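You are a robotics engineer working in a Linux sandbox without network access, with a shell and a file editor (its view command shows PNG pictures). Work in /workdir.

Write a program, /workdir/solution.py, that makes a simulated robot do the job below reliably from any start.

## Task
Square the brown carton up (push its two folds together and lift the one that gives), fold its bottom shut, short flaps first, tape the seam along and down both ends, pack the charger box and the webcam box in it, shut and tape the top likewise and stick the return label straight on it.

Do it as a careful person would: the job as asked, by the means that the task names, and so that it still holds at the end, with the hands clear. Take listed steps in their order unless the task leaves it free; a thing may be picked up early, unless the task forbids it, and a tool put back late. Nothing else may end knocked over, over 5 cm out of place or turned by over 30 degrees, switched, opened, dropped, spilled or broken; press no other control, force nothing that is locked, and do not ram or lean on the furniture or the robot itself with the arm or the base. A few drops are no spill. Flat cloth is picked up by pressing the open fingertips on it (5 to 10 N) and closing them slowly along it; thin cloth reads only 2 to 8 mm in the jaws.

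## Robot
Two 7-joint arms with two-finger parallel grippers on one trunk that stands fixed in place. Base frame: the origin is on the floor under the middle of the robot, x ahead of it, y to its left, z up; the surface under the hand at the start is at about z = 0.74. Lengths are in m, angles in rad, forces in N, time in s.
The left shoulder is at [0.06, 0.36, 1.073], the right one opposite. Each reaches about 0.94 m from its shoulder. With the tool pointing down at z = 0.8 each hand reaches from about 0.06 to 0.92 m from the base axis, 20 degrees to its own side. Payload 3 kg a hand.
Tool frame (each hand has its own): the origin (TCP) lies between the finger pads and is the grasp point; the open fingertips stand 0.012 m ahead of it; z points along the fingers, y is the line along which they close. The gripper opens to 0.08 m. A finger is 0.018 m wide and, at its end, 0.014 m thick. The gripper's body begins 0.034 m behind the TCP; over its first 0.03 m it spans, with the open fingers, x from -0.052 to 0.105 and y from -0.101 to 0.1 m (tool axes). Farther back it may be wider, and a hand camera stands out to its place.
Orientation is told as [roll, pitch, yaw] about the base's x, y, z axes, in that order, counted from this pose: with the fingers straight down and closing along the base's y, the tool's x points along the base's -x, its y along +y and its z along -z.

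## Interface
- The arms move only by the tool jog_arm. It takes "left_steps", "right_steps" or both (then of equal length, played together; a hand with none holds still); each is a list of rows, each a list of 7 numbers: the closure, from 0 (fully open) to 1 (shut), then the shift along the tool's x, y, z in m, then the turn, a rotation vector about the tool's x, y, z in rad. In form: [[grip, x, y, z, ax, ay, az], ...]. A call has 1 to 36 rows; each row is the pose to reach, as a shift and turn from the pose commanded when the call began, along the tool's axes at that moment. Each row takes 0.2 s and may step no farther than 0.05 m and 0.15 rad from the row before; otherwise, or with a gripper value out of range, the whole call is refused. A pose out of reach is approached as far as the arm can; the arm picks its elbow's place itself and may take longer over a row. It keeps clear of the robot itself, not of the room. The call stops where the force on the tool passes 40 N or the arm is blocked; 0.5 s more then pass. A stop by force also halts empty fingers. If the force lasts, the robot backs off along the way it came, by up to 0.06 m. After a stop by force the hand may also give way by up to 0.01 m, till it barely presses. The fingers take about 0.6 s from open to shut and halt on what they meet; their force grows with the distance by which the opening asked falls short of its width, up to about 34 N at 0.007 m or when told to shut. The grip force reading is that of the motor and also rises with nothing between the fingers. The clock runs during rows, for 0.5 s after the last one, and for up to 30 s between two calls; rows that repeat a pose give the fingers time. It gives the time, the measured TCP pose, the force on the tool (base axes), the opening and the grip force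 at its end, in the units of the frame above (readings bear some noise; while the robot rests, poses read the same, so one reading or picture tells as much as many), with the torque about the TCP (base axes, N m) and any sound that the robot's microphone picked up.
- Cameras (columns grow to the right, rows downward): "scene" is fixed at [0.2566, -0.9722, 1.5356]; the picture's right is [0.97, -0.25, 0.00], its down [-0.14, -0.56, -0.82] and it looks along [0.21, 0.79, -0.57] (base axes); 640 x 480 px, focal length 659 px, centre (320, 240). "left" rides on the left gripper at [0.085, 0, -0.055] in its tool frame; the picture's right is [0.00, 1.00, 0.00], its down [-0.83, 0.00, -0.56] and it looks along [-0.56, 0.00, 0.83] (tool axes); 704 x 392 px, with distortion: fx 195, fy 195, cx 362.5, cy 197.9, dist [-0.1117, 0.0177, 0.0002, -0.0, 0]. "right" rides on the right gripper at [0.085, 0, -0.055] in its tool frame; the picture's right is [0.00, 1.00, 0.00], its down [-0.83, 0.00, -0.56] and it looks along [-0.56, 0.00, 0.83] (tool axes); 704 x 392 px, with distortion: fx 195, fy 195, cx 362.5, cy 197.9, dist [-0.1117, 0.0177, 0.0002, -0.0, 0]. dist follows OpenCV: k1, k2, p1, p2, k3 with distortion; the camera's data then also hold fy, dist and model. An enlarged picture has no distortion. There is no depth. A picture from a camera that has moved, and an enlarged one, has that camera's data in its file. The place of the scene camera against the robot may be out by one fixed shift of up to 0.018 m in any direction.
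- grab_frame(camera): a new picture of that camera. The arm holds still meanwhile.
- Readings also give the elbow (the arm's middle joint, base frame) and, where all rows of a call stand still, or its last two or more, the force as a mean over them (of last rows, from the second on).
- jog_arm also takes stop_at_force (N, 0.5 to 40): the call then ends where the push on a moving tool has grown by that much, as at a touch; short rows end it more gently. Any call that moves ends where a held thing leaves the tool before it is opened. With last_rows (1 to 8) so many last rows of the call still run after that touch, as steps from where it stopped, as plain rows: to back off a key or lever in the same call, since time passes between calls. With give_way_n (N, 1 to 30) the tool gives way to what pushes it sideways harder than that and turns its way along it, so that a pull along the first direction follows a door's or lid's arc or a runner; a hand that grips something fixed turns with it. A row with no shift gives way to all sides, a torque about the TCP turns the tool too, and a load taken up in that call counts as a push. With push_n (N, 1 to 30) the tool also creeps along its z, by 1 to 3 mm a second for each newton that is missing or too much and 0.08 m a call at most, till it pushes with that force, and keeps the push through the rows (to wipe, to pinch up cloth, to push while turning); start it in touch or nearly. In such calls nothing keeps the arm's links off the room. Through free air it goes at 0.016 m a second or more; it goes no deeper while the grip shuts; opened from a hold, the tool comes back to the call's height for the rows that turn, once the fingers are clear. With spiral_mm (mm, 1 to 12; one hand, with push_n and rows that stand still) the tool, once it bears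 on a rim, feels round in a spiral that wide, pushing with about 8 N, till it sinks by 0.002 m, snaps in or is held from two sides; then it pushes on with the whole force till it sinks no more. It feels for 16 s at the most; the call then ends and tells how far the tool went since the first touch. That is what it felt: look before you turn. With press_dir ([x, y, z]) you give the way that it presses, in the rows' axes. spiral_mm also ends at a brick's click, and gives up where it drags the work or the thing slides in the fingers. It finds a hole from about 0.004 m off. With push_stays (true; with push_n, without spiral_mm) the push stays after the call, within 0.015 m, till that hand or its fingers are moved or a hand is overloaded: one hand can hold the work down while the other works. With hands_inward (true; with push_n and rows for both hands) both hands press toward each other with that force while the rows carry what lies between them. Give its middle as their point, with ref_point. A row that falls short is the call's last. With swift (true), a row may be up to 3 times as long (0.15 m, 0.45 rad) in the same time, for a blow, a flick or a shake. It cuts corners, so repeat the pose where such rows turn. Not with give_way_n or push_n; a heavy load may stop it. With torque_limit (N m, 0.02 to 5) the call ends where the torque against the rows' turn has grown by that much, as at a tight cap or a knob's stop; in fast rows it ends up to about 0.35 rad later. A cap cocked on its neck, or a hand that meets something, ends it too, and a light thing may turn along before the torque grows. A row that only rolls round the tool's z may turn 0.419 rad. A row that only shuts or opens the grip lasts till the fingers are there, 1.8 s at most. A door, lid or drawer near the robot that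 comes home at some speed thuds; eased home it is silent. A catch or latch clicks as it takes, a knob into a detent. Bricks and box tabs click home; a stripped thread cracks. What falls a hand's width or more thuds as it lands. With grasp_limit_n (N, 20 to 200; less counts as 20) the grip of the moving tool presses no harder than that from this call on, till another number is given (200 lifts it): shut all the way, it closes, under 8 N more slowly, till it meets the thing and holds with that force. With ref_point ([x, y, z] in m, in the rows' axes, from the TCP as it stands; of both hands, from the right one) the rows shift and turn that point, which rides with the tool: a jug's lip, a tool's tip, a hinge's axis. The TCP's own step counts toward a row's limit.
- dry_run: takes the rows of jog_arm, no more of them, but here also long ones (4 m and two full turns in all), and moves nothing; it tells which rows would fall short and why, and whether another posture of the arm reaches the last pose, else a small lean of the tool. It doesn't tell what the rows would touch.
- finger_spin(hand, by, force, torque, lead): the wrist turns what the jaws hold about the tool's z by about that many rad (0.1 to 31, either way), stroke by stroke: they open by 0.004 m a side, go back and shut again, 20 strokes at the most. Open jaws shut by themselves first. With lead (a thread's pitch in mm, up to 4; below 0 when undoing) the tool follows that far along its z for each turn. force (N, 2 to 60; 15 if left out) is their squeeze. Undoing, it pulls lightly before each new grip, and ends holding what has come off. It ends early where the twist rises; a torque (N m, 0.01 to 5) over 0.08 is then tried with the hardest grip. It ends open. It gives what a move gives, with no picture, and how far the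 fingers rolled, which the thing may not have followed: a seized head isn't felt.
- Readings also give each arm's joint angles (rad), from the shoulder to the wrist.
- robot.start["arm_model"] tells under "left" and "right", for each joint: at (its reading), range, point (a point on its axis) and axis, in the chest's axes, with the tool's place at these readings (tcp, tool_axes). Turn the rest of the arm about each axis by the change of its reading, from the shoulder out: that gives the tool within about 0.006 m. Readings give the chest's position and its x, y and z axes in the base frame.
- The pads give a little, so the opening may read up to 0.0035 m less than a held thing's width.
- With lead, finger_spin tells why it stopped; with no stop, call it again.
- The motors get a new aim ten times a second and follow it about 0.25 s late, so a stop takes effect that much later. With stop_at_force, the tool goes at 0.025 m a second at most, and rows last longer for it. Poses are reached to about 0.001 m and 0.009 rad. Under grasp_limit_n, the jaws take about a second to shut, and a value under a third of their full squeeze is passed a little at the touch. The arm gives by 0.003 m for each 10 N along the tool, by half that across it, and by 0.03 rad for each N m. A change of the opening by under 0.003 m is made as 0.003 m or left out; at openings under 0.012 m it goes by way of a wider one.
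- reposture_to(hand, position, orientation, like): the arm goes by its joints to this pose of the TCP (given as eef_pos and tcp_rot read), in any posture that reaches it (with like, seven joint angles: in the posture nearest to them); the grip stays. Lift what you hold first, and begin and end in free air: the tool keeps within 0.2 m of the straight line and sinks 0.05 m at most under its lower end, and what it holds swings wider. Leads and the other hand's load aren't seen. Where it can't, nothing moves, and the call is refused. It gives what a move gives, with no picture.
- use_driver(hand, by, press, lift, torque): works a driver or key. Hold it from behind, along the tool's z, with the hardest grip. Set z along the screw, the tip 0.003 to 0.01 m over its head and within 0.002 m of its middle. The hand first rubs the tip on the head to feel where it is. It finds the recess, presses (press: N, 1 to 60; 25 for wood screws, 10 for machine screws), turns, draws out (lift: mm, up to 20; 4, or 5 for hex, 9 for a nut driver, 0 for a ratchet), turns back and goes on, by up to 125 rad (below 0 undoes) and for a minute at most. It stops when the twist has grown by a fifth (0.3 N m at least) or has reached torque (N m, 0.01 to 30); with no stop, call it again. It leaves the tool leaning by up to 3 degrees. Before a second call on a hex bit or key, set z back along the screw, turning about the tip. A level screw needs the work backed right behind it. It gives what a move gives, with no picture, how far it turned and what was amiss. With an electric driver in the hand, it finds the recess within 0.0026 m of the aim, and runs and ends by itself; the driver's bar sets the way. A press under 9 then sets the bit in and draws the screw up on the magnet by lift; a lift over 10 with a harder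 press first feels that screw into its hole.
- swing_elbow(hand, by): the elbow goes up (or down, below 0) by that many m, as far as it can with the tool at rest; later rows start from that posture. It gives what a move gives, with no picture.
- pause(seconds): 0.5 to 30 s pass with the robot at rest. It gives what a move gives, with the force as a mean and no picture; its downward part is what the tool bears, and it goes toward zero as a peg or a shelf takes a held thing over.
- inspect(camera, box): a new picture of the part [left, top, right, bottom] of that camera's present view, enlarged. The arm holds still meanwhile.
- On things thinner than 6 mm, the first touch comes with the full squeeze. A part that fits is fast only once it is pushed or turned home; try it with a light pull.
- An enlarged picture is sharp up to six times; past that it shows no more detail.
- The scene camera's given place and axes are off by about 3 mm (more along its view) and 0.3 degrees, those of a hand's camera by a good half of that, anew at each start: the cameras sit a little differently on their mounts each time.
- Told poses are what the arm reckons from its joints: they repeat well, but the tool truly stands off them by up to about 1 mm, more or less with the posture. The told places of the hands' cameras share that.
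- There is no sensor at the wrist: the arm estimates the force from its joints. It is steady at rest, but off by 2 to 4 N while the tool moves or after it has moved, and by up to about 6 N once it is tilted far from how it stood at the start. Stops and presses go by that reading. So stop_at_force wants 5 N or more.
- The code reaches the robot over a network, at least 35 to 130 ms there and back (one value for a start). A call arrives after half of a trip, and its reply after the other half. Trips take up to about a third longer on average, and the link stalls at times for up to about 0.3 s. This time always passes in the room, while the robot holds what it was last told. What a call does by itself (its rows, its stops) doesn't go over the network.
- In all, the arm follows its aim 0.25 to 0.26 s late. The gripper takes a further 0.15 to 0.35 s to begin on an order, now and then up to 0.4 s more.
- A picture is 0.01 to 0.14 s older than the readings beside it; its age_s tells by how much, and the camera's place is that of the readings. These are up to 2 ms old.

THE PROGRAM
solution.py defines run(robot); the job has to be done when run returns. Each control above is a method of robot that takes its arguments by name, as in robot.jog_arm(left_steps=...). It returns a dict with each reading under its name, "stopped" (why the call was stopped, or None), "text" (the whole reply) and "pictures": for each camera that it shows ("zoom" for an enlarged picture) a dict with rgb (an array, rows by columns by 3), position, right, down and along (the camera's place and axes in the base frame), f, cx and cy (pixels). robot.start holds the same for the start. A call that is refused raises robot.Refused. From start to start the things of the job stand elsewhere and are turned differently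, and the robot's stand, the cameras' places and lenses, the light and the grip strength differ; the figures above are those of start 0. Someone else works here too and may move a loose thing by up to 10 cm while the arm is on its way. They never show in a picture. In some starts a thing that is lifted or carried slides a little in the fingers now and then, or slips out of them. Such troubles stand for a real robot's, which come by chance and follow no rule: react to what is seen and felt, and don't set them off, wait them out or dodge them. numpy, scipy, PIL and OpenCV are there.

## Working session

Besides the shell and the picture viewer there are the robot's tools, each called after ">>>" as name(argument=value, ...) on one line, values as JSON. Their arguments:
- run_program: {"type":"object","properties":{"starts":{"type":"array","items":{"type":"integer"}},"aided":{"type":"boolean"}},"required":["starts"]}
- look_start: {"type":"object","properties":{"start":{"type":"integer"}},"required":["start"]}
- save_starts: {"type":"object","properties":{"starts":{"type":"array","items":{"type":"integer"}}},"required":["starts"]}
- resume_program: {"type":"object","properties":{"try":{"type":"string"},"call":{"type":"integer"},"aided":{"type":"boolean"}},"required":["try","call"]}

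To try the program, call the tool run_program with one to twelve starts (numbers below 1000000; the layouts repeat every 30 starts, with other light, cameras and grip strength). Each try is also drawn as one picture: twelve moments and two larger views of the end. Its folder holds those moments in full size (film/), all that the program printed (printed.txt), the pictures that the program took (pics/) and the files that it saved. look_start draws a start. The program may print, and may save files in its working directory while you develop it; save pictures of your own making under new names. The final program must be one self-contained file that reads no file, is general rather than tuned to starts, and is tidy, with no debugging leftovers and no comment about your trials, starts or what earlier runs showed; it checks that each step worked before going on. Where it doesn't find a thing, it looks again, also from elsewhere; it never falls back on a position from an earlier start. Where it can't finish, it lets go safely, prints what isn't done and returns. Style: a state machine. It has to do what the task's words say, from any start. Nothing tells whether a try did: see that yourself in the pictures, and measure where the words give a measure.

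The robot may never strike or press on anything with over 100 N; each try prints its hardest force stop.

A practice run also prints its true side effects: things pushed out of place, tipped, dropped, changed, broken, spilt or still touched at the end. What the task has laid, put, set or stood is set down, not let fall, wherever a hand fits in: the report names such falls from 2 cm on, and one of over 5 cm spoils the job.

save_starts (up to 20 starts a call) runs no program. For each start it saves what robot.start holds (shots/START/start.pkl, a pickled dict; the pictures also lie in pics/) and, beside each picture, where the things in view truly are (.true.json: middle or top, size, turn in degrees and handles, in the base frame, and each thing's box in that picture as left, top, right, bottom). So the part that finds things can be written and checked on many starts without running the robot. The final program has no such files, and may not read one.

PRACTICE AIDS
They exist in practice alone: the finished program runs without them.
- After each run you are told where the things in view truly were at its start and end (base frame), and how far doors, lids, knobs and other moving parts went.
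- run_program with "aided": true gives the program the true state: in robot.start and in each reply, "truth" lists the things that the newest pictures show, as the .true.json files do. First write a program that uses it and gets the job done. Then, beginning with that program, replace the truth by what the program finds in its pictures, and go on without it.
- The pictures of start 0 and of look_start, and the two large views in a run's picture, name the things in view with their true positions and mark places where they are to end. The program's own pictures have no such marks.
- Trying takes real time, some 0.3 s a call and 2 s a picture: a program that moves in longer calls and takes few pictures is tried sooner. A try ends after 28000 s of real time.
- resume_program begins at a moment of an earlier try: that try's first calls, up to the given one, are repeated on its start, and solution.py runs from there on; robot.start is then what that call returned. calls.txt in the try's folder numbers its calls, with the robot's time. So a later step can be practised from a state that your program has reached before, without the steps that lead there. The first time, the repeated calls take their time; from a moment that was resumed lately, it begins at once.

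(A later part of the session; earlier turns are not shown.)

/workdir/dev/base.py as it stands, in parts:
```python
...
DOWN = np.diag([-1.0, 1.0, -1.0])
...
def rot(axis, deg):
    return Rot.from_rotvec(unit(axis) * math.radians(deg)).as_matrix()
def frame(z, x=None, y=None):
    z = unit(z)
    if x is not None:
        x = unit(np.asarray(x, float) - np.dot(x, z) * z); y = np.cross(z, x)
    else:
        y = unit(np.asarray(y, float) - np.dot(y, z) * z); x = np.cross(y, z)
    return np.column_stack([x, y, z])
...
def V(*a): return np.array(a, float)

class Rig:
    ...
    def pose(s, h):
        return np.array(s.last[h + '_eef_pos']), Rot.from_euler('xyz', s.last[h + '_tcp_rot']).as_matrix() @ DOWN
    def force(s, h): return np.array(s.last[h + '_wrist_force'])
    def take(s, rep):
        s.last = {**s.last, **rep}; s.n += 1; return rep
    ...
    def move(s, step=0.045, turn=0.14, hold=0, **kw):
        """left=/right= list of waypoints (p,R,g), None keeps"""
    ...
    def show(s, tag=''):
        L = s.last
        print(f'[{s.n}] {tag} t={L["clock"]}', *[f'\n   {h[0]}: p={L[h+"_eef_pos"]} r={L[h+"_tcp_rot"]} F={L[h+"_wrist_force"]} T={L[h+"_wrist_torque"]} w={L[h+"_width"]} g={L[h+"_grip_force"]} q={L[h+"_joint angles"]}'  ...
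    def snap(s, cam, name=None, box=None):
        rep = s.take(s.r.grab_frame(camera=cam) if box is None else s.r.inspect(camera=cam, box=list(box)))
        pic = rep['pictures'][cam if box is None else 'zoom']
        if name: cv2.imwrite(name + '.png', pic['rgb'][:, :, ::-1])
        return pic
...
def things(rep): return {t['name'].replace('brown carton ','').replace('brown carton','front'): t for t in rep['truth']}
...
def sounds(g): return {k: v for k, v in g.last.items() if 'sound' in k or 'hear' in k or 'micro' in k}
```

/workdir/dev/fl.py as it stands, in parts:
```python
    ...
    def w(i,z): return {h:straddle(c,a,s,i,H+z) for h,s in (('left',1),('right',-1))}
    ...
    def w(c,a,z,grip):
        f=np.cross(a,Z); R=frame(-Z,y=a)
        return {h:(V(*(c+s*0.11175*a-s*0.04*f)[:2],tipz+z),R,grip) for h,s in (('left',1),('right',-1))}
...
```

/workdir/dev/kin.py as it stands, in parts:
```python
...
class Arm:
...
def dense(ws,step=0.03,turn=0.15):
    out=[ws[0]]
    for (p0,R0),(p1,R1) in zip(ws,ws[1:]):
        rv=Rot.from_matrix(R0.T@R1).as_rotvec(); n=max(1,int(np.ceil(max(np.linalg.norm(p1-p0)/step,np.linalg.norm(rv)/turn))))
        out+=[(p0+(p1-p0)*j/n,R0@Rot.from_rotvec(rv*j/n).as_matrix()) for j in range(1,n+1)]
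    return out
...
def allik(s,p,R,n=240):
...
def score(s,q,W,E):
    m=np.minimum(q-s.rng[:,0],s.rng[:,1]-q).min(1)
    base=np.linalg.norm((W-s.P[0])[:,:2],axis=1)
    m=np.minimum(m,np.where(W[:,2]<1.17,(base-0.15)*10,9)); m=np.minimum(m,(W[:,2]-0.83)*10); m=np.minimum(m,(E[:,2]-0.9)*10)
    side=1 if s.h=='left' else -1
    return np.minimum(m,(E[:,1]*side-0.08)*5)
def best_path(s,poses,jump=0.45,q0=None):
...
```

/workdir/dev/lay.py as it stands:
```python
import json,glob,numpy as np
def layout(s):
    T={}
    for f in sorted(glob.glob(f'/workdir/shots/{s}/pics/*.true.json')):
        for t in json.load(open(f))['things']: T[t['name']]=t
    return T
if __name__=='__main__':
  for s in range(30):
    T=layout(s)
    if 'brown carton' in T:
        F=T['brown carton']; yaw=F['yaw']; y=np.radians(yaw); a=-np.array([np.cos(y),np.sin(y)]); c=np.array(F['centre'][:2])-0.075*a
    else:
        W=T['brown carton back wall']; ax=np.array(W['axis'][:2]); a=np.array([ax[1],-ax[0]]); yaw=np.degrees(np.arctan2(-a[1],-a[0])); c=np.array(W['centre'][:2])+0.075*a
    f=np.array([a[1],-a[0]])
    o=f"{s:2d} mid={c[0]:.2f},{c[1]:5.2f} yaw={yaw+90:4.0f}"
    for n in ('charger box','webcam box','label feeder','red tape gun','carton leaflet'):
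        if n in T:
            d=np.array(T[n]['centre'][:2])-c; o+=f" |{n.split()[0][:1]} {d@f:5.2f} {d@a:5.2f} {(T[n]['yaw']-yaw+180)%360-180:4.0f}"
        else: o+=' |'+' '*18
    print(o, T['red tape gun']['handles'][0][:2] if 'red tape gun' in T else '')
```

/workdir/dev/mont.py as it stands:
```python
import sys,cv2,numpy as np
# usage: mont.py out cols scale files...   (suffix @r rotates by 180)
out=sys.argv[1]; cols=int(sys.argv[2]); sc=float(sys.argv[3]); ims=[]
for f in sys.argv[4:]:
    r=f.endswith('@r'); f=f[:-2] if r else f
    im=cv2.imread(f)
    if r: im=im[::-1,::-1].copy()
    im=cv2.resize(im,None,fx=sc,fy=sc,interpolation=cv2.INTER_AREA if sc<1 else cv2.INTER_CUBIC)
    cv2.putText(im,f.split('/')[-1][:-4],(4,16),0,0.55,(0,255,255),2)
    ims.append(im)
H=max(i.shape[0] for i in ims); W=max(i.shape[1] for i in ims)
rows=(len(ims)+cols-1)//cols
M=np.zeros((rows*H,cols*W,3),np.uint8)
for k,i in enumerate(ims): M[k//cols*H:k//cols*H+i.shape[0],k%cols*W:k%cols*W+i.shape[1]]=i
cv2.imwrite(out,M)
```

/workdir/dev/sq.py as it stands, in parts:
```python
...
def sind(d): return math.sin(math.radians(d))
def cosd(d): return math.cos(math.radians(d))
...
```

View /workdir/runs/021_start16/037_hold.png

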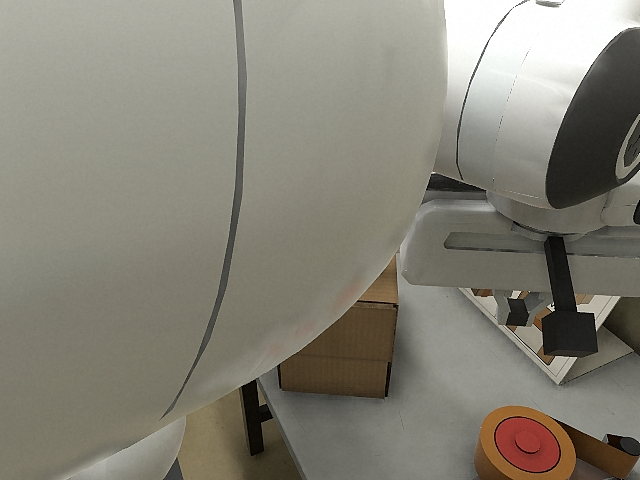

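View /workdir/start0/pics/000_scene.png

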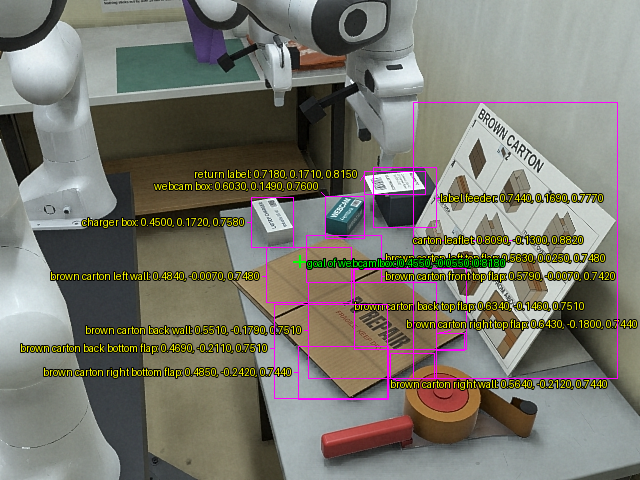

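```bash
cd /workdir; python dev/lay.py; python - <<'E'
import json,glob
for f in sorted(glob.glob('shots/16/pics/*.true.json'))[:3]:
    print(f)
    for t in json.load(open(f))['things']: print({k:v for k,v in t.items() if k!='box'})
    break
E
ls runs/*/ | grep -i leaf; ls pics tmp | head -80
```

```text
 0 mid=0.52,-0.11 yaw=  21 |c  0.03  0.29  165 |w  0.17  0.21  119 |l  0.31  0.18  -25 |                   |c  0.26 -0.12  -21 
 1 mid=0.51,-0.22 yaw=  -2 |c -0.13  0.27  -12 |w  0.05  0.29  102 |                   |                   |c  0.24 -0.02    2 
 2 mid=0.42,-0.23 yaw=   0 |c -0.10  0.30  106 |w  0.05  0.28 -134 |l  0.21  0.32    0 |r  0.03 -0.30   92 |c  0.29 -0.00    0 [0.361, -0.546]
 3 mid=0.50,-0.09 yaw= -11 |c -0.18  0.29 -113 |w -0.03  0.36   68 |l  0.11  0.35   11 |r  0.06 -0.28  103 |c  0.25  0.06   11 [0.411, -0.397]
 4 mid=0.46,-0.18 yaw=  -5 |c -0.13  0.28 -166 |w  0.02  0.31  -28 |l  0.17  0.33    9 |r  0.02 -0.26  102 |c  0.25  0.02    4 [0.36, -0.468]
 5 mid=0.39,-0.22 yaw=  15 |c  0.02  0.28  154 |w  0.16  0.26  -98 |l  0.32  0.22  -33 |r -0.01 -0.27   75 |c  0.29 -0.16  -13 [0.353, -0.496]
 6 mid=0.53,-0.19 yaw=  -3 |c -0.19  0.24  164 |w -0.07  0.27  114 |l  0.10  0.27    8 |                   |c  0.22 -0.02    4 
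 7 mid=0.49,-0.10 yaw=   5 |c -0.03  0.28  -76 |w  0.15  0.30   36 |l  0.32  0.30    2 |r  0.03 -0.26   77 |c  0.31 -0.01   -6 [0.447, -0.36]
 8 mid=0.54,-0.19 yaw=  -1 |c -0.17  0.28 -170 |w  0.02  0.30   -9 |l  0.19  0.30    0 |r -0.02 -0.29   95 |c  0.22  0.01    1 [0.423, -0.501]
 9 mid=0.44,-0.14 yaw=  -6 |c -0.11  0.29   -5 |w  0.01  0.33  156 |l  0.15  0.34    6 |r  0.05 -0.28   98 |c  0.27  0.04    6 [0.361, -0.446]
10 mid=0.48,-0.21 yaw=  18 |c  0.07  0.34  153 |w  0.21  0.26  -98 |l  0.36  0.23  -15 |r  0.02 -0.30   76 |c  0.30 -0.07  -18 [0.495, -0.507]
11 mid=0.47,-0.19 yaw=  -5 |c -0.14  0.27  137 |w  0.02  0.28    1 |l  0.15  0.31    6 |r -0.00 -0.28   98 |c  0.24  0.03    6 [0.348, -0.488]
12 mid=0.50,-0.24 yaw=  -7 |c -0.16  0.34  -75 |w -0.09  0.24 -118 |l  0.05  0.33   19 |                   |c  0.26 -0.02    7 
13 mid=0.47,-0.23 yaw=   0 |c -0.07  0.26 -101 |w  0.09  0.25    0 |l  0.21  0.32    0 |r  0.03 -0.30   92 |c  0.29 -0.00    0 [0.411, -0.547]
14 mid=0.48,-0.14 yaw=  17 |c -0.02  0.27  -98 |w  0.17  0.26  169 |l  0.32  0.23  -11 |r -0.06 -0.28   71 |c  0.26 -0.11  -16 [0.402, -0.441]
15 mid=0.44,-0.21 yaw=   1 |c -0.07  0.35  138 |w  0.05  0.29 -180 |l  0.15  0.35   -1 |                   |c  0.26  0.05   -3 
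16 mid=0.47,-0.13 yaw=   0 |c -0.08  0.30    4 |w  0.02  0.33 -162 |l  0.21  0.32    0 |                   |c  0.29 -0.00    0 
17 mid=0.39,-0.14 yaw=   1 |c  0.01  0.31   10 |w  0.10  0.28  168 |l  0.27  0.30   11 |r  0.04 -0.27   93 |c  0.32  0.00   -2 [0.338, -0.434]
18 mid=0.42,-0.13 yaw=   0 |c -0.09  0.33   -6 |w  0.02  0.37  -82 |l  0.21  0.32    0 |                   |c  0.29 -0.00    0 
19 mid=0.41,-0.06 yaw= -10 |c -0.15  0.25   17 |w -0.02  0.26 -131 |l  0.15  0.31   17 |                   |c  0.28  0.03   11 
20 mid=0.40,-0.16 yaw=  11 |c  0.02  0.30   89 |w  0.18  0.28  -27 |l  0.34  0.22   -1 |r -0.01 -0.30   70 |c  0.30 -0.08  -11 [0.358, -0.464]
21 mid=0.50,-0.19 yaw= -18 |c -0.13  0.30  172 |w  0.01  0.31  -80 |                   |r  0.12 -0.25  106 |c  0.29  0.10   17 [0.445, -0.481]
22 mid=0.46,-0.20 yaw=   6 |c -0.03  0.31  175 |w  0.10  0.33 -120 |l  0.24  0.29  -10 |                   |c  0.29 -0.01   -6 
23 mid=0.58,-0.11 yaw= -45 |c -0.09  0.30   -5 |w  0.01  0.30  -94 |                   |r  0.06 -0.30   96 |c  0.32 -0.01    0 [0.325, -0.317]
24 mid=0.41,-0.13 yaw= -11 |c -0.14  0.27   15 |w  0.08  0.29   62 |l  0.20  0.36   15 |r  0.10 -0.27   92 |c  0.30  0.07   10 [0.355, -0.41]
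25 mid=0.38,-0.26 yaw=   8 |c -0.02  0.33 -158 |w  0.15  0.29 -111 |                   |r  0.05 -0.29   82 |c  0.30 -0.01  -13 [0.373, -0.553]
26 mid=0.47,-0.23 yaw=   0 |c  0.02  0.25  -67 |w  0.04  0.34   90 |l  0.21  0.32    0 |r  0.03 -0.30   92 |c  0.29 -0.00    0 [0.411, -0.547]
27 mid=0.48,-0.11 yaw=  23 |c -0.01  0.33  153 |w  0.07  0.26  -13 |l  0.31  0.19   -9 |r -0.09 -0.25   80 |c  0.25 -0.13  -23 [0.408, -0.421]
28 mid=0.43,-0.19 yaw=   1 |c -0.10  0.28  -83 |w  0.03  0.32 -167 |l  0.19  0.30  -10 |r  0.01 -0.29   87 |c  0.28  0.01   -1 [0.348, -0.492]
29 mid=0.42,-0.18 yaw=   0 |c -0.08  0.29    4 |w  0.05  0.31   33 |l  0.21  0.32    0 |                   |c  0.29 -0.00    0 
shots/16/pics/000_left.true.json
{'name': 'brown carton', 'centre': [0.47, -0.055, 0.742], 'size': [0.22, 0.101, 0.004], 'yaw': -90.0, 'tilt': 0, 'foot_top_z': [0.74, 0.743]}
{'name': 'charger box', 'centre': [0.385, 0.165, 0.758], 'size': [0.125, 0.054, 0.036], 'yaw': -86.0, 'tilt': 0, 'foot_top_z': [0.74, 0.776]}
{'name': 'brown carton inside', 'top': [0.425, -0.055, 0.818], 'size': [0.208, 0.138], 'yaw': -90.0}
{'name': 'webcam box', 'centre': [0.491, 0.202, 0.76], 'size': [0.095, 0.05, 0.04], 'yaw': 108.0, 'tilt': 0, 'foot_top_z': [0.74, 0.78]}
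{'name': 'return label', 'centre': [0.65, 0.185, 0.815], 'size': [0.076, 0.114, 0.0], 'yaw': -90.0, 'tilt': 0, 'foot_top_z': [0.814, 0.816]}
{'name': 'carton leaflet', 'centre': [0.759, -0.13, 0.882], 'size': [0.42, 0.155, 0.283], 'yaw': -90.0, 'tilt': 0, 'foot_top_z': [0.74, 1.023]}
{'name': 'brown carton back top flap', 'centre': [0.559, -0.205, 0.751], 'handles': [[0.589, -0.205, 0.751]], 'moves': 'turns', 'axis': [0.0, 1.0, 0.0], 'pivot': [0.521, -0.205, 0.751], 'now': 0.0, 'shut_open': [90.0, 0.0]}
{'name': 'brown carton front top flap', 'centre': [0.559, -0.055, 0.742], 'handles': [[0.589, -0.055, 0.742]], 'moves': 'turns', 'axis': [0.0, -1.0, 0.0], 'pivot': [0.521, -0.055, 0.742], 'now': 0.0, 'shut_open': [90.0, 0.0]}
{'name': 'brown carton back wall', 'centre': [0.47, -0.205, 0.751], 'moves': 'turns', 'axis': [-1.0, 0.0, 0.0], 'pivot': [0.47, -0.315, 0.749], 'now': 178.0, 'shut_open': [90.0, 0.0]}
{'name': 'brown carton left top flap', 'centre': [0.555, -0.02, 0.748], 'handles': [[0.585, -0.02, 0.748]], 'moves': 'turns', 'axis': [0.0, 1.0, -0.03], 'pivot': [0.517, -0.02, 0.748], 'now': 0.0, 'shut_open': [90.0, 0.0]}
{'name': 'label feeder', 'centre': [0.676, 0.185, 0.777], 'size': [0.12, 0.118, 0.075], 'yaw': -90.0, 'tilt': 0, 'foot_top_z': [0.74, 0.815]}
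{'name': 'brown carton right top flap', 'centre': [0.555, -0.24, 0.744], 'handles': [[0.585, -0.24, 0.744]], 'moves': 'turns', 'axis': [0.0, -1.0, 0.03], 'pivot': [0.517, -0.24, 0.744], 'now': -0.0, 'shut_open': [90.0, 0.0]}
{'name': 'brown carton left wall', 'centre': [0.47, -0.02, 0.748], 'moves': 'turns', 'axis': [-1.0, 0.0, 0.0], 'pivot': [0.47, -0.095, 0.749], 'now': 2.0, 'shut_open': [90.0, 0.0]}
{'name': 'brown carton right wall', 'centre': [0.47, -0.24, 0.744], 'moves': 'turns', 'axis': [-1.0, 0.0, 0.0], 'pivot': [0.47, -0.165, 0.743], 'now': 2.0, 'shut_open': [90.0, 0.0]}
{'name': 'brown carton back bottom flap', 'centre': [0.381, -0.205, 0.751], 'handles': [[0.351, -0.24, 0.751]], 'moves': 'turns', 'axis': [0.0, -1.0, 0.0], 'pivot': [0.419, -0.205, 0.751], 'now': 0.0, 'shut_open': [90.0, 0.0]}
{'name': 'brown carton front bottom flap', 'centre': [0.381, -0.055, 0.742], 'handles': [[0.351, -0.019, 0.742]], 'moves': 'turns', 'axis': [0.0, 1.0, 0.0], 'pivot': [0.419, -0.055, 0.742], 'now': 0.0, 'shut_open': [90.0, 0.0]}
leaf_full.png
leaf_zoom.png
leaf_full.png
leaf_full2.png
leaf_full3.png
pics:

tmp:
a.png
b.png
m0.png
m12.png
m24.png
s0.png
tab.py
```

```bash
cd /workdir; cat > dev/tp.py <<'E'
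def gunpose(roller,t,beta,ug=0.04,dl=0):
    b=math.radians(beta); u=-(math.cos(b)*Z+math.sin(b)*t); tz=np.cross(t,Z); w=-tz; v=np.cross(w,u)
    p=roller-(0.233-ug)*u+0.034*v
    return p,frame(tz*cosd(dl)+u*sind(dl),x=-u)
def pickgun(g,h,yaw,dl=0,ug=0.04):
    u=rot(Z,yaw)@X; R=frame(-Z*cosd(dl)+u*sind(dl),x=-u); p=h+ug*u
    g.move(right=[(p-0.15*R[:,2],R,0.3),(p-0.05*R[:,2],)])
    g.move(right=(p,),step=0.02)
    g.move(right=(None,None,1.0))
    g.move(right=(p+0.03*Z,),step=0.01)
    g.move(right=(p+0.25*Z,))
def tst(g,tag,pic=None):
    if pic: g.snap(pic,f'{g.n:03d}_{tag}')
    T=things(g.last); f=T.get('front',{})
    ang=' '.join(f"{''.join(w[0] for w in k.split())}={t['now']:.0f}" for k,t in sorted(T.items()) if 'now' in t and 'flap' in k)
    print(f"[{g.n}] {tag} {f.get('centre')} y{f.get('yaw')} t{f.get('tilt')} {ang} FR{g.last['right_wrist_force']} FL{g.last['left_wrist_force']}",[{kk:vv for kk,vv in v.items() if kk!='box'} for k,v in T.items() if 'tape' in k and 'gun' not in k],sounds(g),[k for k in g.last if 'leant' in k])
E
cat > dev/e7.py <<'E'
def run(robot):
    g=Rig(robot); g.grip['left']=0.38
    c=V(0.439,-0.117,0.9205); a=V(0.5,0.866,0); t=-a; DL=15
    pickgun(g,V(0.413,-0.445,0.769),2,DL); tst(g,'picked','scene')
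    gp=lambda s,z,b: gunpose(c+s*a+z*Z,t,b,0.04,DL)
    g.move(right=[(V(0.5,-0.35,1.15),rot(Z,60)@g.cmd['right'][1])],turn=0.1); g.show()
    p,R=gp(0.16,0.08,-20)
    g.move(right=[(p+V(0.1,-0.15,0.03),R)],turn=0.1); g.show()
    g.move(right=[(p,R)],turn=0.1); g.show(); tst(g,'above','scene'); tst(g,'aboveL','left'); tst(g,'aboveR','right')
E
cat dev/base.py dev/sq.py dev/sq2.py dev/fl.py dev/tp.py dev/e7.py > solution.py
```

```text
(no output)
```

>>> resume_program(try="runs/021_start16", call=76, aided=true)

```text
start 16: the program ran to its end; ended at 178 s after 12 calls; force stops 0; side effects: return carton back bottom is still touched; return carton front bottom is still touched; tape gun is still touched; picture: runs/022_start16/film.png
truly, at the start (base frame, m): brown carton middle [0.47, -0.055, 0.742], turned -90.0 degrees; charger box middle [0.385, 0.165, 0.758], turned -86.0 degrees; brown carton inside top [0.425, -0.055, 0.818], turned -90.0 degrees; webcam box middle [0.491, 0.202, 0.76], turned 108.0 degrees; return label middle [0.65, 0.185, 0.815], turned -90.0 degrees; carton leaflet middle [0.759, -0.13, 0.882], turned -90.0 degrees; brown carton back top flap middle [0.559, -0.205, 0.751], turned to 0.0 degrees (shut 90.0, open 0.0); brown carton front top flap middle [0.559, -0.055, 0.742], turned to 0.0 degrees (shut 90.0, open 0.0); brown carton back wall middle [0.47, -0.205, 0.751], turned to 178.0 degrees (shut 90.0, open 0.0); brown carton left top flap middle [0.555, -0.02, 0.748], turned to 0.0 degrees (shut 90.0, open 0.0); label feeder middle [0.676, 0.185, 0.777], turned -90.0 degrees; brown carton right top flap middle [0.555, -0.24, 0.744], turned to -0.0 degrees (shut 90.0, open 0.0); brown carton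 left wall middle [0.47, -0.02, 0.748], turned to 2.0 degrees (shut 90.0, open 0.0); brown carton right wall middle [0.47, -0.24, 0.744], turned to 2.0 degrees (shut 90.0, open 0.0); brown carton back bottom flap middle [0.381, -0.205, 0.751], turned to 0.0 degrees (shut 90.0, open 0.0); brown carton front bottom flap middle [0.381, -0.055, 0.742], turned to 0.0 degrees (shut 90.0, open 0.0)
truly, at the end (base frame, m): brown carton middle [0.373, -0.079, 0.866], turned -120.0 degrees; charger box middle [0.385, 0.165, 0.758], turned -86.0 degrees; brown carton inside top [0.44, -0.117, 0.911], turned -120.0 degrees; webcam box middle [0.491, 0.202, 0.76], turned 108.0 degrees; return label middle [0.65, 0.185, 0.815], turned -90.0 degrees; brown carton right bottom flap middle [0.403, -0.182, 0.913], turned to 89.7 degrees (shut 90.0, open 0.0); brown carton back bottom flap middle [0.472, -0.139, 0.917], turned to 89.5 degrees (shut 90.0, open 0.0); brown carton front bottom flap middle [0.406, -0.098, 0.917], turned to 89.8 degrees (shut 90.0, open 0.0); red tape gun middle [0.625, -0.142, 1.136], turned 14.0 degrees; brown carton right wall middle [0.384, -0.215, 0.866], turned to 89.0 degrees (shut 90.0, open 0.0); brown carton back wall middle [0.505, -0.158, 0.866], turned to 91.0 degrees (shut 90.0, open 0.0); brown carton left bottom flap middle [0.476, -0.054, 0.913], turned to 89.7 degrees (shut 90.0, open 0.0); brown carton right top flap middle [0.384, -0.215, 0.781], turned to -0.0 degrees (shut 90.0, open 0.0); brown carton back top flap middle [0.505, -0.157, 0.778], turned to 1.0 degrees (shut 90.0, open 0.0); brown carton left wall middle [0.495, -0.021, 0.866], turned to 89.0 degrees (shut 90.0, open 0.0); brown carton front top flap middle [0.374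, -0.079, 0.778], turned to 1.3 degrees (shut 90.0, open 0.0)
truly, parts that move: brown carton back top flap turns from 90 (shut) to 0 (open) degrees: 0 at the start, 0 to 1.3 on the way, 1 at the end; brown carton front top flap turns from 90 (shut) to 0 (open) degrees: 0 at the start, 0 to 1.4 on the way, 1.3 at the end; brown carton back wall turns from 90 (shut) to 0 (open) degrees: 178 at the start, 89.2 to 178 on the way, 91 at the end; brown carton left top flap turns from 90 (shut) to 0 (open) degrees: 0 at the start, 0 to 0 on the way, 0 at the end; brown carton right top flap turns from 90 (shut) to 0 (open) degrees: -0 at the start, -0 to -0 on the way, -0 at the end; brown carton left wall turns from 90 (shut) to 0 (open) degrees: 2 at the start, 2 to 90.8 on the way, 89 at the end; brown carton right wall turns from 90 (shut) to 0 (open) degrees: 2 at the start, 2 to 90.8 on the way, 89 at the end; brown carton back bottom flap turns from 90 (shut) to 0 (open) degrees: 0 at the start, 0 to 90.3 on the way, 89.5 at the end
[6] picked [0.373, -0.079, 0.866] y-120.0 t90 bbf=90 btf=1 fbf=90 ftf=1 lbf=90 ltf=0 rbf=90 rtf=-0 FR[0.7, -0.5, -4.5] FL[-0.4, -0.5, 7.0] [] {} []
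[7]  t=172.7 
   l: p=[0.4102, -0.1693, 0.9327] r=[-0.007, -0.002, 1.049] F=[-0.4, -0.5, 6.5] T=[0.19, 0.02, -0.02] w=0.049 g=0.1 q=[-1.107, -1.016, 1.813, 1.799, 1.054, 1.239, 1.44] 
   r: p=[0.4998, -0.3508, 1.1507] r=[0.0, -0.265, 1.082] F=[0.1, 0.6, -4.2] T=[-0.3, 0.13, 0.03] w=0.0219 g=34.0 q=[1.183, -0.922, -0.965, 2.327, -0.574, 1.262, -0.571]
[8]  t=176.4 
   l: p=[0.4102, -0.1693, 0.9327] r=[-0.007, -0.002, 1.051] F=[-0.6, 0.3, 7.2] T=[0.15, 0.0, -0.02] w=0.0492 g=0.1 q=[-1.105, -1.016, 1.813, 1.801, 1.054, 1.239, 1.442] 
   r: p=[0.5989, -0.1689, 1.1806] r=[0.171, 0.748, 0.169] F=[0.5, 2.9, -4.1] T=[-0.39, 0.26, 0.14] w=0.0219 g=34.0 q=[2.855, -1.03, -1.738, 0.771, -0.45, 2.417, 0.757]
[9]  t=177.9 
   l: p=[0.4102, -0.1693, 0.9327] r=[-0.007, -0.002, 1.051] F=[-0.7, 0.0, 6.3] T=[0.14, 0.05, 0.02] w=0.0492 g=0.1 q=[-1.105, -1.016, 1.813, 1.801, 1.054, 1.239, 1.442] 
   r: p=[0.5981, -0.1663, 1.1798] r=[0.168, 0.754, 0.157] F=[0.9, 2.4, -4.7] T=[-0.33, 0.23, -0.03] w=0.0219 g=34.1 q=[2.855, -1.063, -1.674, 0.766, -0.492, 2.426, 0.801]
[10] above [0.373, -0.079, 0.866] y-120.0 t90 bbf=90 btf=1 fbf=90 ftf=1 lbf=90 ltf=0 rbf=90 rtf=-0 FR[0.9, 2.4, -4.7] FL[-0.7, 0.0, 6.3] [] {} []
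[11] aboveL [0.373, -0.079, 0.866] y-120.0 t90 bbf=90 btf=1 fbf=90 ftf=1 lbf=90 ltf=0 rbf=90 rtf=-0 FR[0.9, 2.4, -4.7] FL[-0.7, 0.0, 6.3] [] {} []
[12] aboveR [0.373, -0.079, 0.866] y-120.0 t90 bbf=90 btf=1 fbf=90 ftf=1 lbf=90 rbf=90 rtf=-0 FR[0.9, 2.4, -4.7] FL[-0.7, 0.0, 6.3] [] {} []
```

View /workdir/runs/022_start16/film.png

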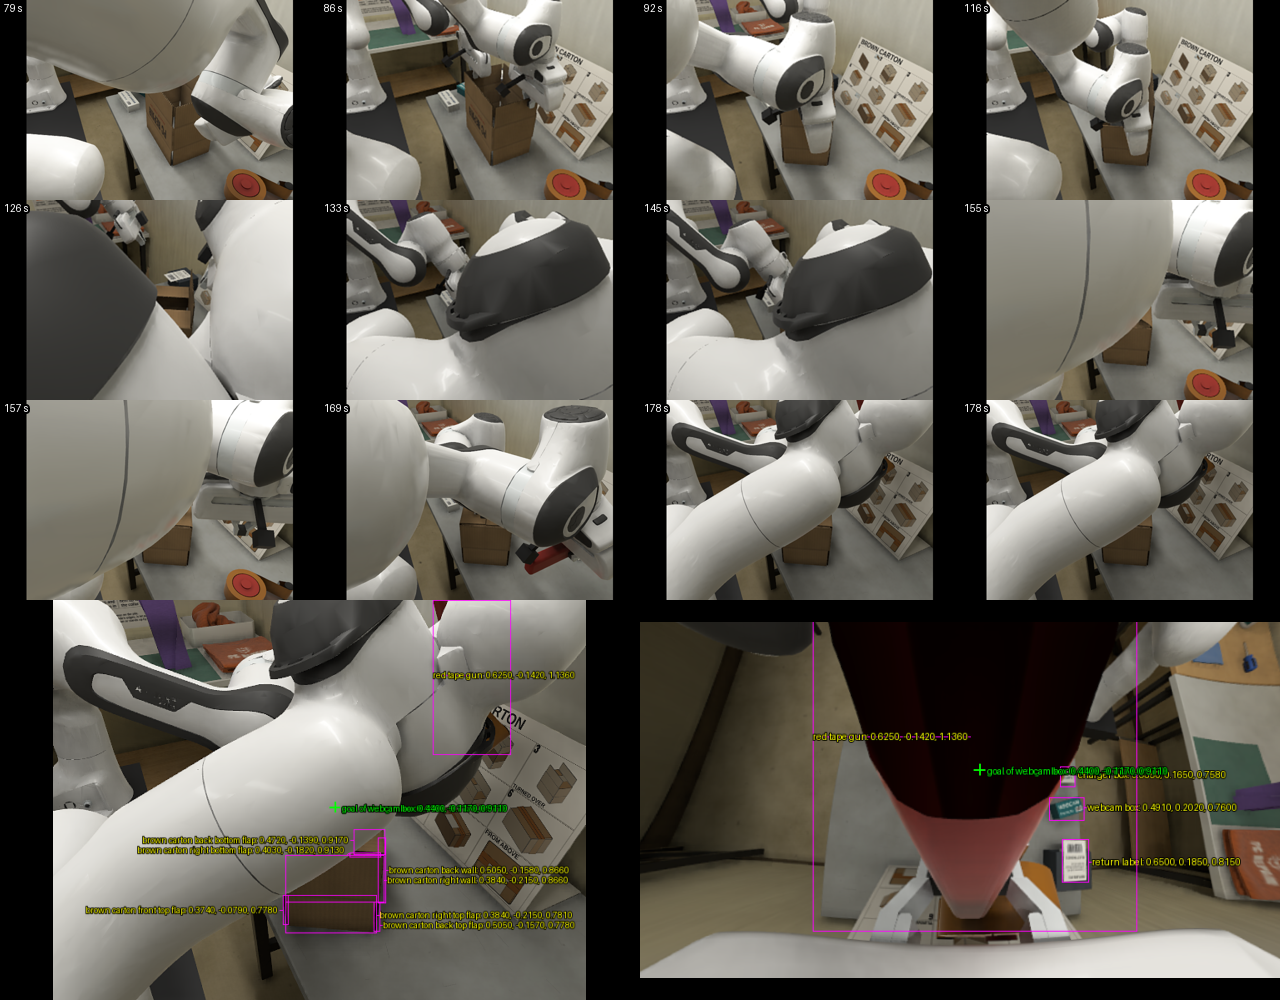

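```bash
cd /workdir/dev; cat k1.py; cat > k5.py <<'E'
from col import *
def sind(d): return math.sin(math.radians(d))
def cosd(d): return math.cos(math.radians(d))
exec(open('tp.py').read())
Ra=Arm('right')
c=V(0.439,-0.117,0.9205); a=V(0.5,0.866,0); t=-a
gp=lambda s,z,b: gunpose(c+s*a+z*Z,t,b,0.04,15)
ws=[gp(0.16,0.08,-20),gp(0.15,-0.05,-30),gp(0.126,-0.05,-30),gp(0.126,0,-20),gp(0.11,0.0125,-10),gp(-0.1,0.0125,30),gp(-0.126,0,55),gp(-0.126,-0.05,58),gp(-0.126,-0.06,35)]
D=dense(ws); sc,Q,E=best_path(Ra,D); print(sc); print(Q[::3]); print(E[::3])
q,W,E=allik(Ra,*ws[0],60); m=score(Ra,q,W,E); k=np.argsort(-m)[:30]; print(np.c_[m[k],q[k],E[k]])
E
python k5.py
```

```text
from kin import *
a=Arm('right')
q,W,E=allik(a,V(0.5,-0.2,0.9),DOWN); print(len(q),max(np.linalg.norm(a.fk(x)[0]-V(0.5,-0.2,0.9)) for x in q))
def gunpose(roller,t,beta,ug=0.04,flip=False,dl=0):
    b=math.radians(beta); u=-(math.cos(b)*Z+math.sin(b)*t); tz=np.cross(t,Z); w=-tz; v=np.cross(w,u)
    p=roller-(0.233-ug)*u+0.034*v
    return p,frame(tz*math.cos(math.radians(dl))+u*math.sin(math.radians(dl)),x=u if flip else -u)
if __name__=='__main__':
 for dl in (0,30):
  for flip in (False,True):
   for yaw in (0,30,60,90,120,150,180):
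    t=rot(Z,yaw)@Y
    res=[]; best=None
    for c in (V(0.45,-0.1,0),V(0.54,-0.1,0),V(0.45,-0.22,0)):
      for H in (0.107,0.18):
        top=c+V(0,0,0.74+H); k=dict(flip=flip,dl=dl,ug=0.04 if dl==0 else 0)
        ws=[gunpose(top-0.125*t-0.05*Z,t,-15,**k),gunpose(top-0.125*t+0.0125*Z,t,-10,**k),gunpose(top+0.0125*Z,t,10,**k),gunpose(top+0.125*t+0.0125*Z,t,55,**k),gunpose(top+0.125*t-0.06*Z,t,55,**k),gunpose(top+0.135*t-0.06*Z,t,25,**k)]
        sc,Q,E=best_path(a,dense(ws,0.04,0.2))
        res.append(f'{sc:.2f}' if E is not None else f'-{Q}-')
        if E is not None and best is None: best=(Q[0],Q[-4],E[0])
    print(dl,flip,yaw,*res, *(best or []),flush=True)
-9Traceback (most recent call last):
  File "/workdir/dev/k5.py", line 9, in <module>
    D=dense(ws); sc,Q,E=best_path(Ra,D); print(sc); print(Q[::3]); print(E[::3])
                                                          ~^^^^^
TypeError: 'int' object is not subscriptable
```

```bash
cd /workdir/dev; cat > k5.py <<'E'
from col import *
def sind(d): return math.sin(math.radians(d))
def cosd(d): return math.cos(math.radians(d))
exec(open('tp.py').read())
Ra=Arm('right')
c=V(0.439,-0.117,0.9205); a=V(0.5,0.866,0); t=-a
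gp=lambda s,z,b: gunpose(c+s*a+z*Z,t,b,0.04,15)
for w in [(0.16,0.08,-20),(0.15,0.03,-10),(0.15,-0.05,-30),(0.126,-0.05,-30),(0.126,-0.05,-10),(0.126,0,-20),(0.11,0.0125,-10),(0,0.0125,10),(-0.1,0.0125,30),(-0.126,0,55),(-0.126,-0.05,58),(-0.126,-0.06,35)]:
    p,R=gp(*w); q,W,E=allik(Ra,p,R)
    if len(q)==0: print(w,p,'none'); continue
    m=score(Ra,q,W,E); k=m.argmax(); print(w,p,round(m[k],2),q[k],W[k],E[k])
E
python k5.py
```

```text
(0.16, 0.08, -20) [0.57 0.11 1.17] none
(0.15, 0.03, -10) [0.55 0.07 1.13] 0.79 [ 0.44  0.81 -0.04  0.99  1.12  2.14  1.29] [ 0.68 -0.09  1.23] [ 0.32 -0.24  1.23]
(0.15, -0.05, -30) [0.58 0.12 1.02] none
(0.126, -0.05, -30) [0.56 0.1  1.02] none
(0.126, -0.05, -10) [0.54 0.05 1.05] 0.93 [0.25 0.78 0.25 1.24 0.87 1.96 1.14] [ 0.67 -0.1   1.16] [ 0.33 -0.27  1.24]
(0.126, 0, -20) [0.55 0.08 1.09] 0.67 [ 0.53  0.93 -0.22  0.9   1.23  2.22  1.41] [ 0.69 -0.07  1.18] [ 0.33 -0.22  1.2 ]
(0.11, 0.0125, -10) [0.53 0.04 1.12] 0.91 [0.34 0.66 0.07 1.26 0.99 2.08 1.17] [ 0.66 -0.12  1.22] [ 0.3  -0.27  1.27]
(0, 0.0125, 10) [ 0.44 -0.12  1.13] 1.1 [-0.18  0.19  0.39  1.93  0.82  2.02  0.59] [ 0.56 -0.27  1.24] [ 0.2  -0.35  1.37]
(-0.1, 0.0125, 30) [ 0.36 -0.26  1.12] 0.8 [-1.49 -0.3   1.3   2.24  0.7   2.32 -0.22] [ 0.48 -0.4   1.25] [ 0.13 -0.28  1.38]
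(-0.126, 0, 55) [ 0.31 -0.35  1.06] 0.68 [-1.91 -0.62  1.5   2.35  0.52  2.4  -1.18] [ 0.46 -0.46  1.18] [ 0.2  -0.22  1.33]
(-0.126, -0.05, 58) [ 0.3  -0.35  1.  ] 0.66 [-2.07 -0.7   1.7   2.38  0.56  2.31 -1.32] [ 0.46 -0.46  1.11] [ 0.23 -0.21  1.31]
(-0.126, -0.06, 35) [ 0.33 -0.3   1.04] 0.71 [-1.83 -0.53  1.58  2.33  0.65  2.29 -0.65] [ 0.48 -0.41  1.17] [ 0.18 -0.23  1.35]
```

```bash
cd /workdir; cat >> dev/tp.py <<'E'
def repost(g,h,p,R,like):
    rep=g.take(g.r.reposture_to(hand=h,position=[float(x) for x in p],orientation=[float(x) for x in Rot.from_matrix(R@DOWN).as_euler('xyz')],like=[float(x) for x in like]))
    g.cmd[h]=g.pose(h) if rep['stopped'] else (p,R)
    if rep['stopped']: print('STOPPED repost',rep['stopped'])
E
cat > dev/e7.py <<'E'
def run(robot):
    g=Rig(robot); g.grip['left']=0.38
    c=V(0.439,-0.117,0.9205); a=V(0.5,0.866,0); t=-a; DL=15
    pickgun(g,V(0.413,-0.445,0.769),2,DL); tst(g,'picked')
    gp=lambda s,z,b: gunpose(c+s*a+z*Z,t,b,0.04,DL)
    g.move(right=[(V(0.5,-0.38,1.15),rot(Z,40)@g.cmd['right'][1])],turn=0.1)
    p,R=gp(0.15,0.06,-5)
    g.move(right=[(V(0.6,-0.28,1.18),R)],turn=0.1); g.show()
    g.move(right=[(p+V(0.06,-0.06,0.0),R)],turn=0.1); g.show()
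    g.move(right=[(p,R)],turn=0.1); g.show(); tst(g,'above','scene'); tst(g,'aboveL','left')
    g.move(right=gp(0.14,-0.05,-10),step=0.02); g.show(); tst(g,'pre','left')
    for k in range(12):
        s=0.132-0.0015*k
        g.move(right=gp(s,-0.05,-10),hold=1); tst(g,f'press{s:.4f}')
        if g.force('right')@a>5: break
    tst(g,'pressed','scene')
E
cat dev/base.py dev/sq.py dev/sq2.py dev/fl.py dev/tp.py dev/e7.py > solution.py
```

```text
(no output)
```

>>> resume_program(try="runs/021_start16", call=76, aided=true)

```text
start 16: the program ran to its end; ended at 193 s after 22 calls; force stops 0; side effects: return carton back bottom is still touched; return carton front bottom is still touched; tape gun is still touched; picture: runs/023_start16/film.png
truly, at the start (base frame, m): brown carton middle [0.47, -0.055, 0.742], turned -90.0 degrees; charger box middle [0.385, 0.165, 0.758], turned -86.0 degrees; brown carton inside top [0.425, -0.055, 0.818], turned -90.0 degrees; webcam box middle [0.491, 0.202, 0.76], turned 108.0 degrees; return label middle [0.65, 0.185, 0.815], turned -90.0 degrees; carton leaflet middle [0.759, -0.13, 0.882], turned -90.0 degrees; brown carton back top flap middle [0.559, -0.205, 0.751], turned to 0.0 degrees (shut 90.0, open 0.0); brown carton front top flap middle [0.559, -0.055, 0.742], turned to 0.0 degrees (shut 90.0, open 0.0); brown carton back wall middle [0.47, -0.205, 0.751], turned to 178.0 degrees (shut 90.0, open 0.0); brown carton left top flap middle [0.555, -0.02, 0.748], turned to 0.0 degrees (shut 90.0, open 0.0); label feeder middle [0.676, 0.185, 0.777], turned -90.0 degrees; brown carton right top flap middle [0.555, -0.24, 0.744], turned to -0.0 degrees (shut 90.0, open 0.0); brown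 carton left wall middle [0.47, -0.02, 0.748], turned to 2.0 degrees (shut 90.0, open 0.0); brown carton right wall middle [0.47, -0.24, 0.744], turned to 2.0 degrees (shut 90.0, open 0.0); brown carton back bottom flap middle [0.381, -0.205, 0.751], turned to 0.0 degrees (shut 90.0, open 0.0); brown carton front bottom flap middle [0.381, -0.055, 0.742], turned to 0.0 degrees (shut 90.0, open 0.0)
truly, at the end (base frame, m): brown carton middle [0.374, -0.079, 0.866], turned -120.0 degrees; charger box middle [0.385, 0.165, 0.758], turned -86.0 degrees; brown carton inside top [0.441, -0.118, 0.911], turned -120.0 degrees; webcam box middle [0.491, 0.202, 0.76], turned 108.0 degrees; return label middle [0.65, 0.185, 0.815], turned -90.0 degrees; brown carton right bottom flap middle [0.404, -0.183, 0.914], turned to 89.5 degrees (shut 90.0, open 0.0); brown carton back bottom flap middle [0.473, -0.139, 0.92], turned to 86.3 degrees (shut 90.0, open 0.0); brown carton front bottom flap middle [0.407, -0.098, 0.919], turned to 86.5 degrees (shut 90.0, open 0.0); red tape gun middle [0.538, 0.054, 0.999], turned -124.0 degrees; brown carton right wall middle [0.385, -0.216, 0.866], turned to 88.9 degrees (shut 90.0, open 0.0); brown carton back wall middle [0.506, -0.158, 0.866], turned to 91.1 degrees (shut 90.0, open 0.0); brown carton left bottom flap middle [0.476, -0.054, 0.914], turned to 89.5 degrees (shut 90.0, open 0.0); brown carton right top flap middle [0.384, -0.216, 0.781], turned to -0.0 degrees (shut 90.0, open 0.0); brown carton left wall middle [0.496, -0.022, 0.866], turned to 88.9 degrees (shut 90.0, open 0.0); brown carton left top flap middle [0.496, -0.022, 0.782], turned to 0.0 degrees (shut 90.0, open 0.0); label feeder middle [0.676, 0.185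, 0.777], turned -90.0 degrees
truly, parts that move: brown carton back top flap turns from 90 (shut) to 0 (open) degrees: 0 at the start, 0 to 1.7 on the way, 1.6 at the end; brown carton front top flap turns from 90 (shut) to 0 (open) degrees: 0 at the start, 0 to 1.4 on the way, 0.6 at the end; brown carton back wall turns from 90 (shut) to 0 (open) degrees: 178 at the start, 91 to 178 on the way, 91.1 at the end; brown carton left top flap turns from 90 (shut) to 0 (open) degrees: 0 at the start, 0 to 0 on the way, 0 at the end; brown carton right top flap turns from 90 (shut) to 0 (open) degrees: -0 at the start, -0 to -0 on the way, -0 at the end; brown carton left wall turns from 90 (shut) to 0 (open) degrees: 2 at the start, 2 to 89 on the way, 88.9 at the end; brown carton right wall turns from 90 (shut) to 0 (open) degrees: 2 at the start, 2 to 89 on the way, 88.9 at the end; brown carton back bottom flap turns from 90 (shut) to 0 (open) degrees: 0 at the start, 0 to 89.5 on the way, 86.3 at the end
538] r=[-0.607, 1.26, -1.122] F=[-0.4, 3.2, -7.2] T=[0.06, 0.18, 0.01] w=0.0219 g=34.1 q=[2.852, -1.468, -1.613, 1.229, -0.145, 1.709, 1.71]
[13] pre [0.374, -0.079, 0.866] y-120.0 t90 bbf=86 btf=2 fbf=87 lbf=90 rbf=90 rtf=-0 FR[-0.4, 3.2, -7.2] FL[2.2, -1.7, 7.5] [] {} ['the right wrist leant on something, up to 88 N', 'the right wrist leant on something, up to 8 N']
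[14] press0.1320 [0.374, -0.079, 0.866] y-120.0 t90 bbf=86 btf=2 fbf=86 lbf=90 rbf=90 rtf=-0 FR[0.5, 3.6, -6.8] FL[1.8, -1.6, 7.5] [] {} ['the right wrist leant on something, up to 88 N', 'the right wrist leant on something, up to 8 N']
[15] press0.1305 [0.374, -0.079, 0.866] y-120.0 t90 bbf=86 btf=2 fbf=86 lbf=90 rbf=90 rtf=-0 FR[1.2, 4.3, -7.0] FL[2.0, -1.9, 7.3] [] {} ['the right wrist leant on something, up to 88 N', 'the right wrist leant on something, up to 8 N']
[16] press0.1290 [0.374, -0.079, 0.866] y-120.0 t90 bbf=86 btf=2 fbf=86 lbf=90 rbf=90 rtf=-0 FR[0.9, 3.5, -7.9] FL[2.0, -1.5, 7.4] [] {} ['the right wrist leant on something, up to 88 N', 'the right wrist leant on something, up to 8 N']
[17] press0.1275 [0.374, -0.079, 0.866] y-120.0 t90 bbf=86 btf=2 fbf=86 lbf=90 rbf=90 rtf=-0 FR[0.5, 3.8, -7.2] FL[2.0, -1.9, 7.4] [] {} ['the right wrist leant on something, up to 88 N', 'the right wrist leant on something, up to 8 N']
[18] press0.1260 [0.374, -0.079, 0.866] y-120.0 t90 bbf=86 btf=2 fbf=86 lbf=90 rbf=90 rtf=-0 FR[1.4, 4.1, -8.4] FL[1.8, -1.9, 7.3] [] {} ['the right wrist leant on something, up to 88 N', 'the right wrist leant on something, up to 8 N']
[19] press0.1245 [0.374, -0.079, 0.866] y-120.0 t90 bbf=86 btf=2 fbf=86 lbf=90 rbf=90 rtf=-0 FR[1.3, 4.5, -8.1] FL[2.0, -1.6, 7.5] [] {} ['the right wrist leant on something, up to 88 N', 'the right wrist leant on something, up to 8 N']
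[20] press0.1230 [0.374, -0.079, 0.866] y-120.0 t90 bbf=86 btf=2 fbf=86 lbf=90 rbf=90 rtf=-0 FR[2.3, 3.8, -8.2] FL[1.9, -1.8, 7.4] [] {} ['the right wrist leant on something, up to 88 N', 'the right wrist leant on something, up to 8 N']
[21] press0.1215 [0.374, -0.079, 0.866] y-120.0 t90 bbf=86 btf=2 fbf=86 lbf=90 rbf=90 rtf=-0 FR[2.7, 5.7, -7.4] FL[1.9, -1.7, 7.5] [] {} ['the right wrist leant on something, up to 88 N', 'the right wrist leant on something, up to 8 N']
[22] pressed [0.374, -0.079, 0.866] y-120.0 t90 bbf=86 btf=2 fbf=86 lbf=90 rbf=90 rtf=-0 FR[2.7, 5.7, -7.4] FL[1.9, -1.7, 7.5] [] {} ['the right wrist leant on something, up to 88 N', 'the right wrist leant on something, up to 8 N']
```

```bash
cd /workdir; head -c 3000 runs/023_start16/printed.txt; python dev/mont.py tmp/a.png 2 1 runs/023_start16/0*.png
```

```text
[5] picked [0.373, -0.079, 0.866] y-120.0 t90 bbf=90 btf=1 fbf=90 ftf=1 lbf=90 rbf=90 rtf=-0 FR[0.4, 0.4, -3.9] FL[0.2, -0.3, 6.9] [] {} []
[7]  t=177.1 
   l: p=[0.4103, -0.1693, 0.9327] r=[-0.007, -0.002, 1.051] F=[1.9, -1.3, 7.5] T=[0.36, 0.36, -0.12] w=0.0492 g=0.1 q=[-1.107, -1.016, 1.813, 1.799, 1.054, 1.239, 1.442] 
   r: p=[0.6002, -0.2811, 1.18] r=[-0.302, 1.299, -0.812] F=[0.9, 2.8, -7.5] T=[0.08, 0.27, -0.04] w=0.0219 g=33.8 q=[2.602, -0.958, -2.203, 0.915, 0.401, 2.433, 1.285]
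STOPPED 8 stopped in row 3 (right hand): the arm was blocked; the commanded pose is now the measured one
[8]  t=178.1 
   l: p=[0.4108, -0.1695, 0.9357] r=[-0.007, -0.002, 1.049] F=[1.0, -1.8, 6.3] T=[0.31, 0.29, -0.26] w=0.0496 g=0.9 q=[-1.107, -1.012, 1.81, 1.796, 1.051, 1.243, 1.443] 
   r: p=[0.6009, -0.2556, 1.1787] r=[-0.316, 1.297, -0.827] F=[0.9, 3.5, -8.2] T=[0.19, 0.26, -0.01] w=0.0219 g=34.0 q=[2.639, -0.934, -2.239, 0.944, 0.435, 2.391, 1.281]
[9]  t=181.2 
   l: p=[0.4111, -0.1697, 0.9356] r=[-0.007, -0.002, 1.049] F=[2.2, -1.6, 7.5] T=[0.3, 0.36, -0.12] w=0.0496 g=0.3 q=[-1.107, -1.012, 1.81, 1.796, 1.051, 1.243, 1.443] 
   r: p=[0.5403, 0.0561, 1.1699] r=[-0.316, 1.295, -0.841] F=[0.5, 3.5, -7.1] T=[0.06, 0.13, 0.1] w=0.0219 g=34.4 q=[2.852, -1.265, -1.609, 1.182, 0.045, 1.747, 1.696]
[10] above [0.374, -0.079, 0.866] y-120.0 t90 bbf=86 btf=2 fbf=86 lbf=90 rbf=90 rtf=-0 FR[0.5, 3.5, -7.1] FL[2.2, -1.6, 7.5] [] {} ['the right wrist leant on something, up to 88 N', 'the right wrist leant on something, up to 8 N']
[11] aboveL [0.374, -0.079, 0.866] y-120.0 t90 bbf=86 btf=2 fbf=86 lbf=90 rbf=90 rtf=-0 FR[0.5, 3.5, -7.1] FL[2.2, -1.6, 7.5] [] {} ['the right wrist leant on something, up to 88 N', 'the right wrist leant on something, up to 8 N']
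[12]  t=183.4 
   l: p=[0.4111, -0.1697, 0.9356] r=[-0.007, -0.002, 1.049] F=[2.2, -1.7, 7.5] T=[0.32, 0.35, -0.15] w=0.0496 g=0.8 q=[-1.107, -1.012, 1.81, 1.796, 1.051, 1.243, 1.443] 
   r: p=[0.5441, 0.0616, 1.0538] r=[-0.607, 1.26, -1.122] F=[-0.4, 3.2, -7.2] T=[0.06, 0.18, 0.01] w=0.0219 g=34.1 q=[2.852, -1.468, -1.613, 1.229, -0.145, 1.709, 1.71]
[13] pre [0.374, -0.079, 0.866] y-120.0 t90 bbf=86 btf=2 fbf=87 lbf=90 rbf=90 rtf=-0 FR[-0.4, 3.2, -7.2] FL[2.2, -1.7, 7.5] [] {} ['the right wrist leant on something, up to 88 N', 'the right wrist leant on something, up to 8 N']
[14] press0.1320 [0.374, -0.079, 0.866] y-120.0 t90 bbf=86 btf=2 fbf=86 lbf=90 rbf=90 rtf=-0 FR[0.5, 3.6, -6.8] FL[1.8, -1.6, 7.5] [] {} ['the right wrist leant on something, up to 88 N', 'the right wrist leant on something, up to 8 N']
[15] press0.1305 [0.374, -0.079, 0.866] y-120.0 t90 bbf=86 btf=2 fbf=86 lbf=90 rbf=90 rtf=-0 FR[1.2, 4.3, -7.0] FL[2.0, -1.9, 7.3] [] {} ['the right wrist leant on something, up to 88 N', 'the right wrist leant on something, up to 8 N']
[16] press0.1290 [0.374, -0.079, 0.866] y-120.0 t90 bbf=86 btf=2 fbf=86 lbf=90 rbf=90 rtf=-0 FR[0.9, 3.5, -7.9] FL[2.0, -1.5, 7.4] [] {} ['the right wrist leant on something,
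```

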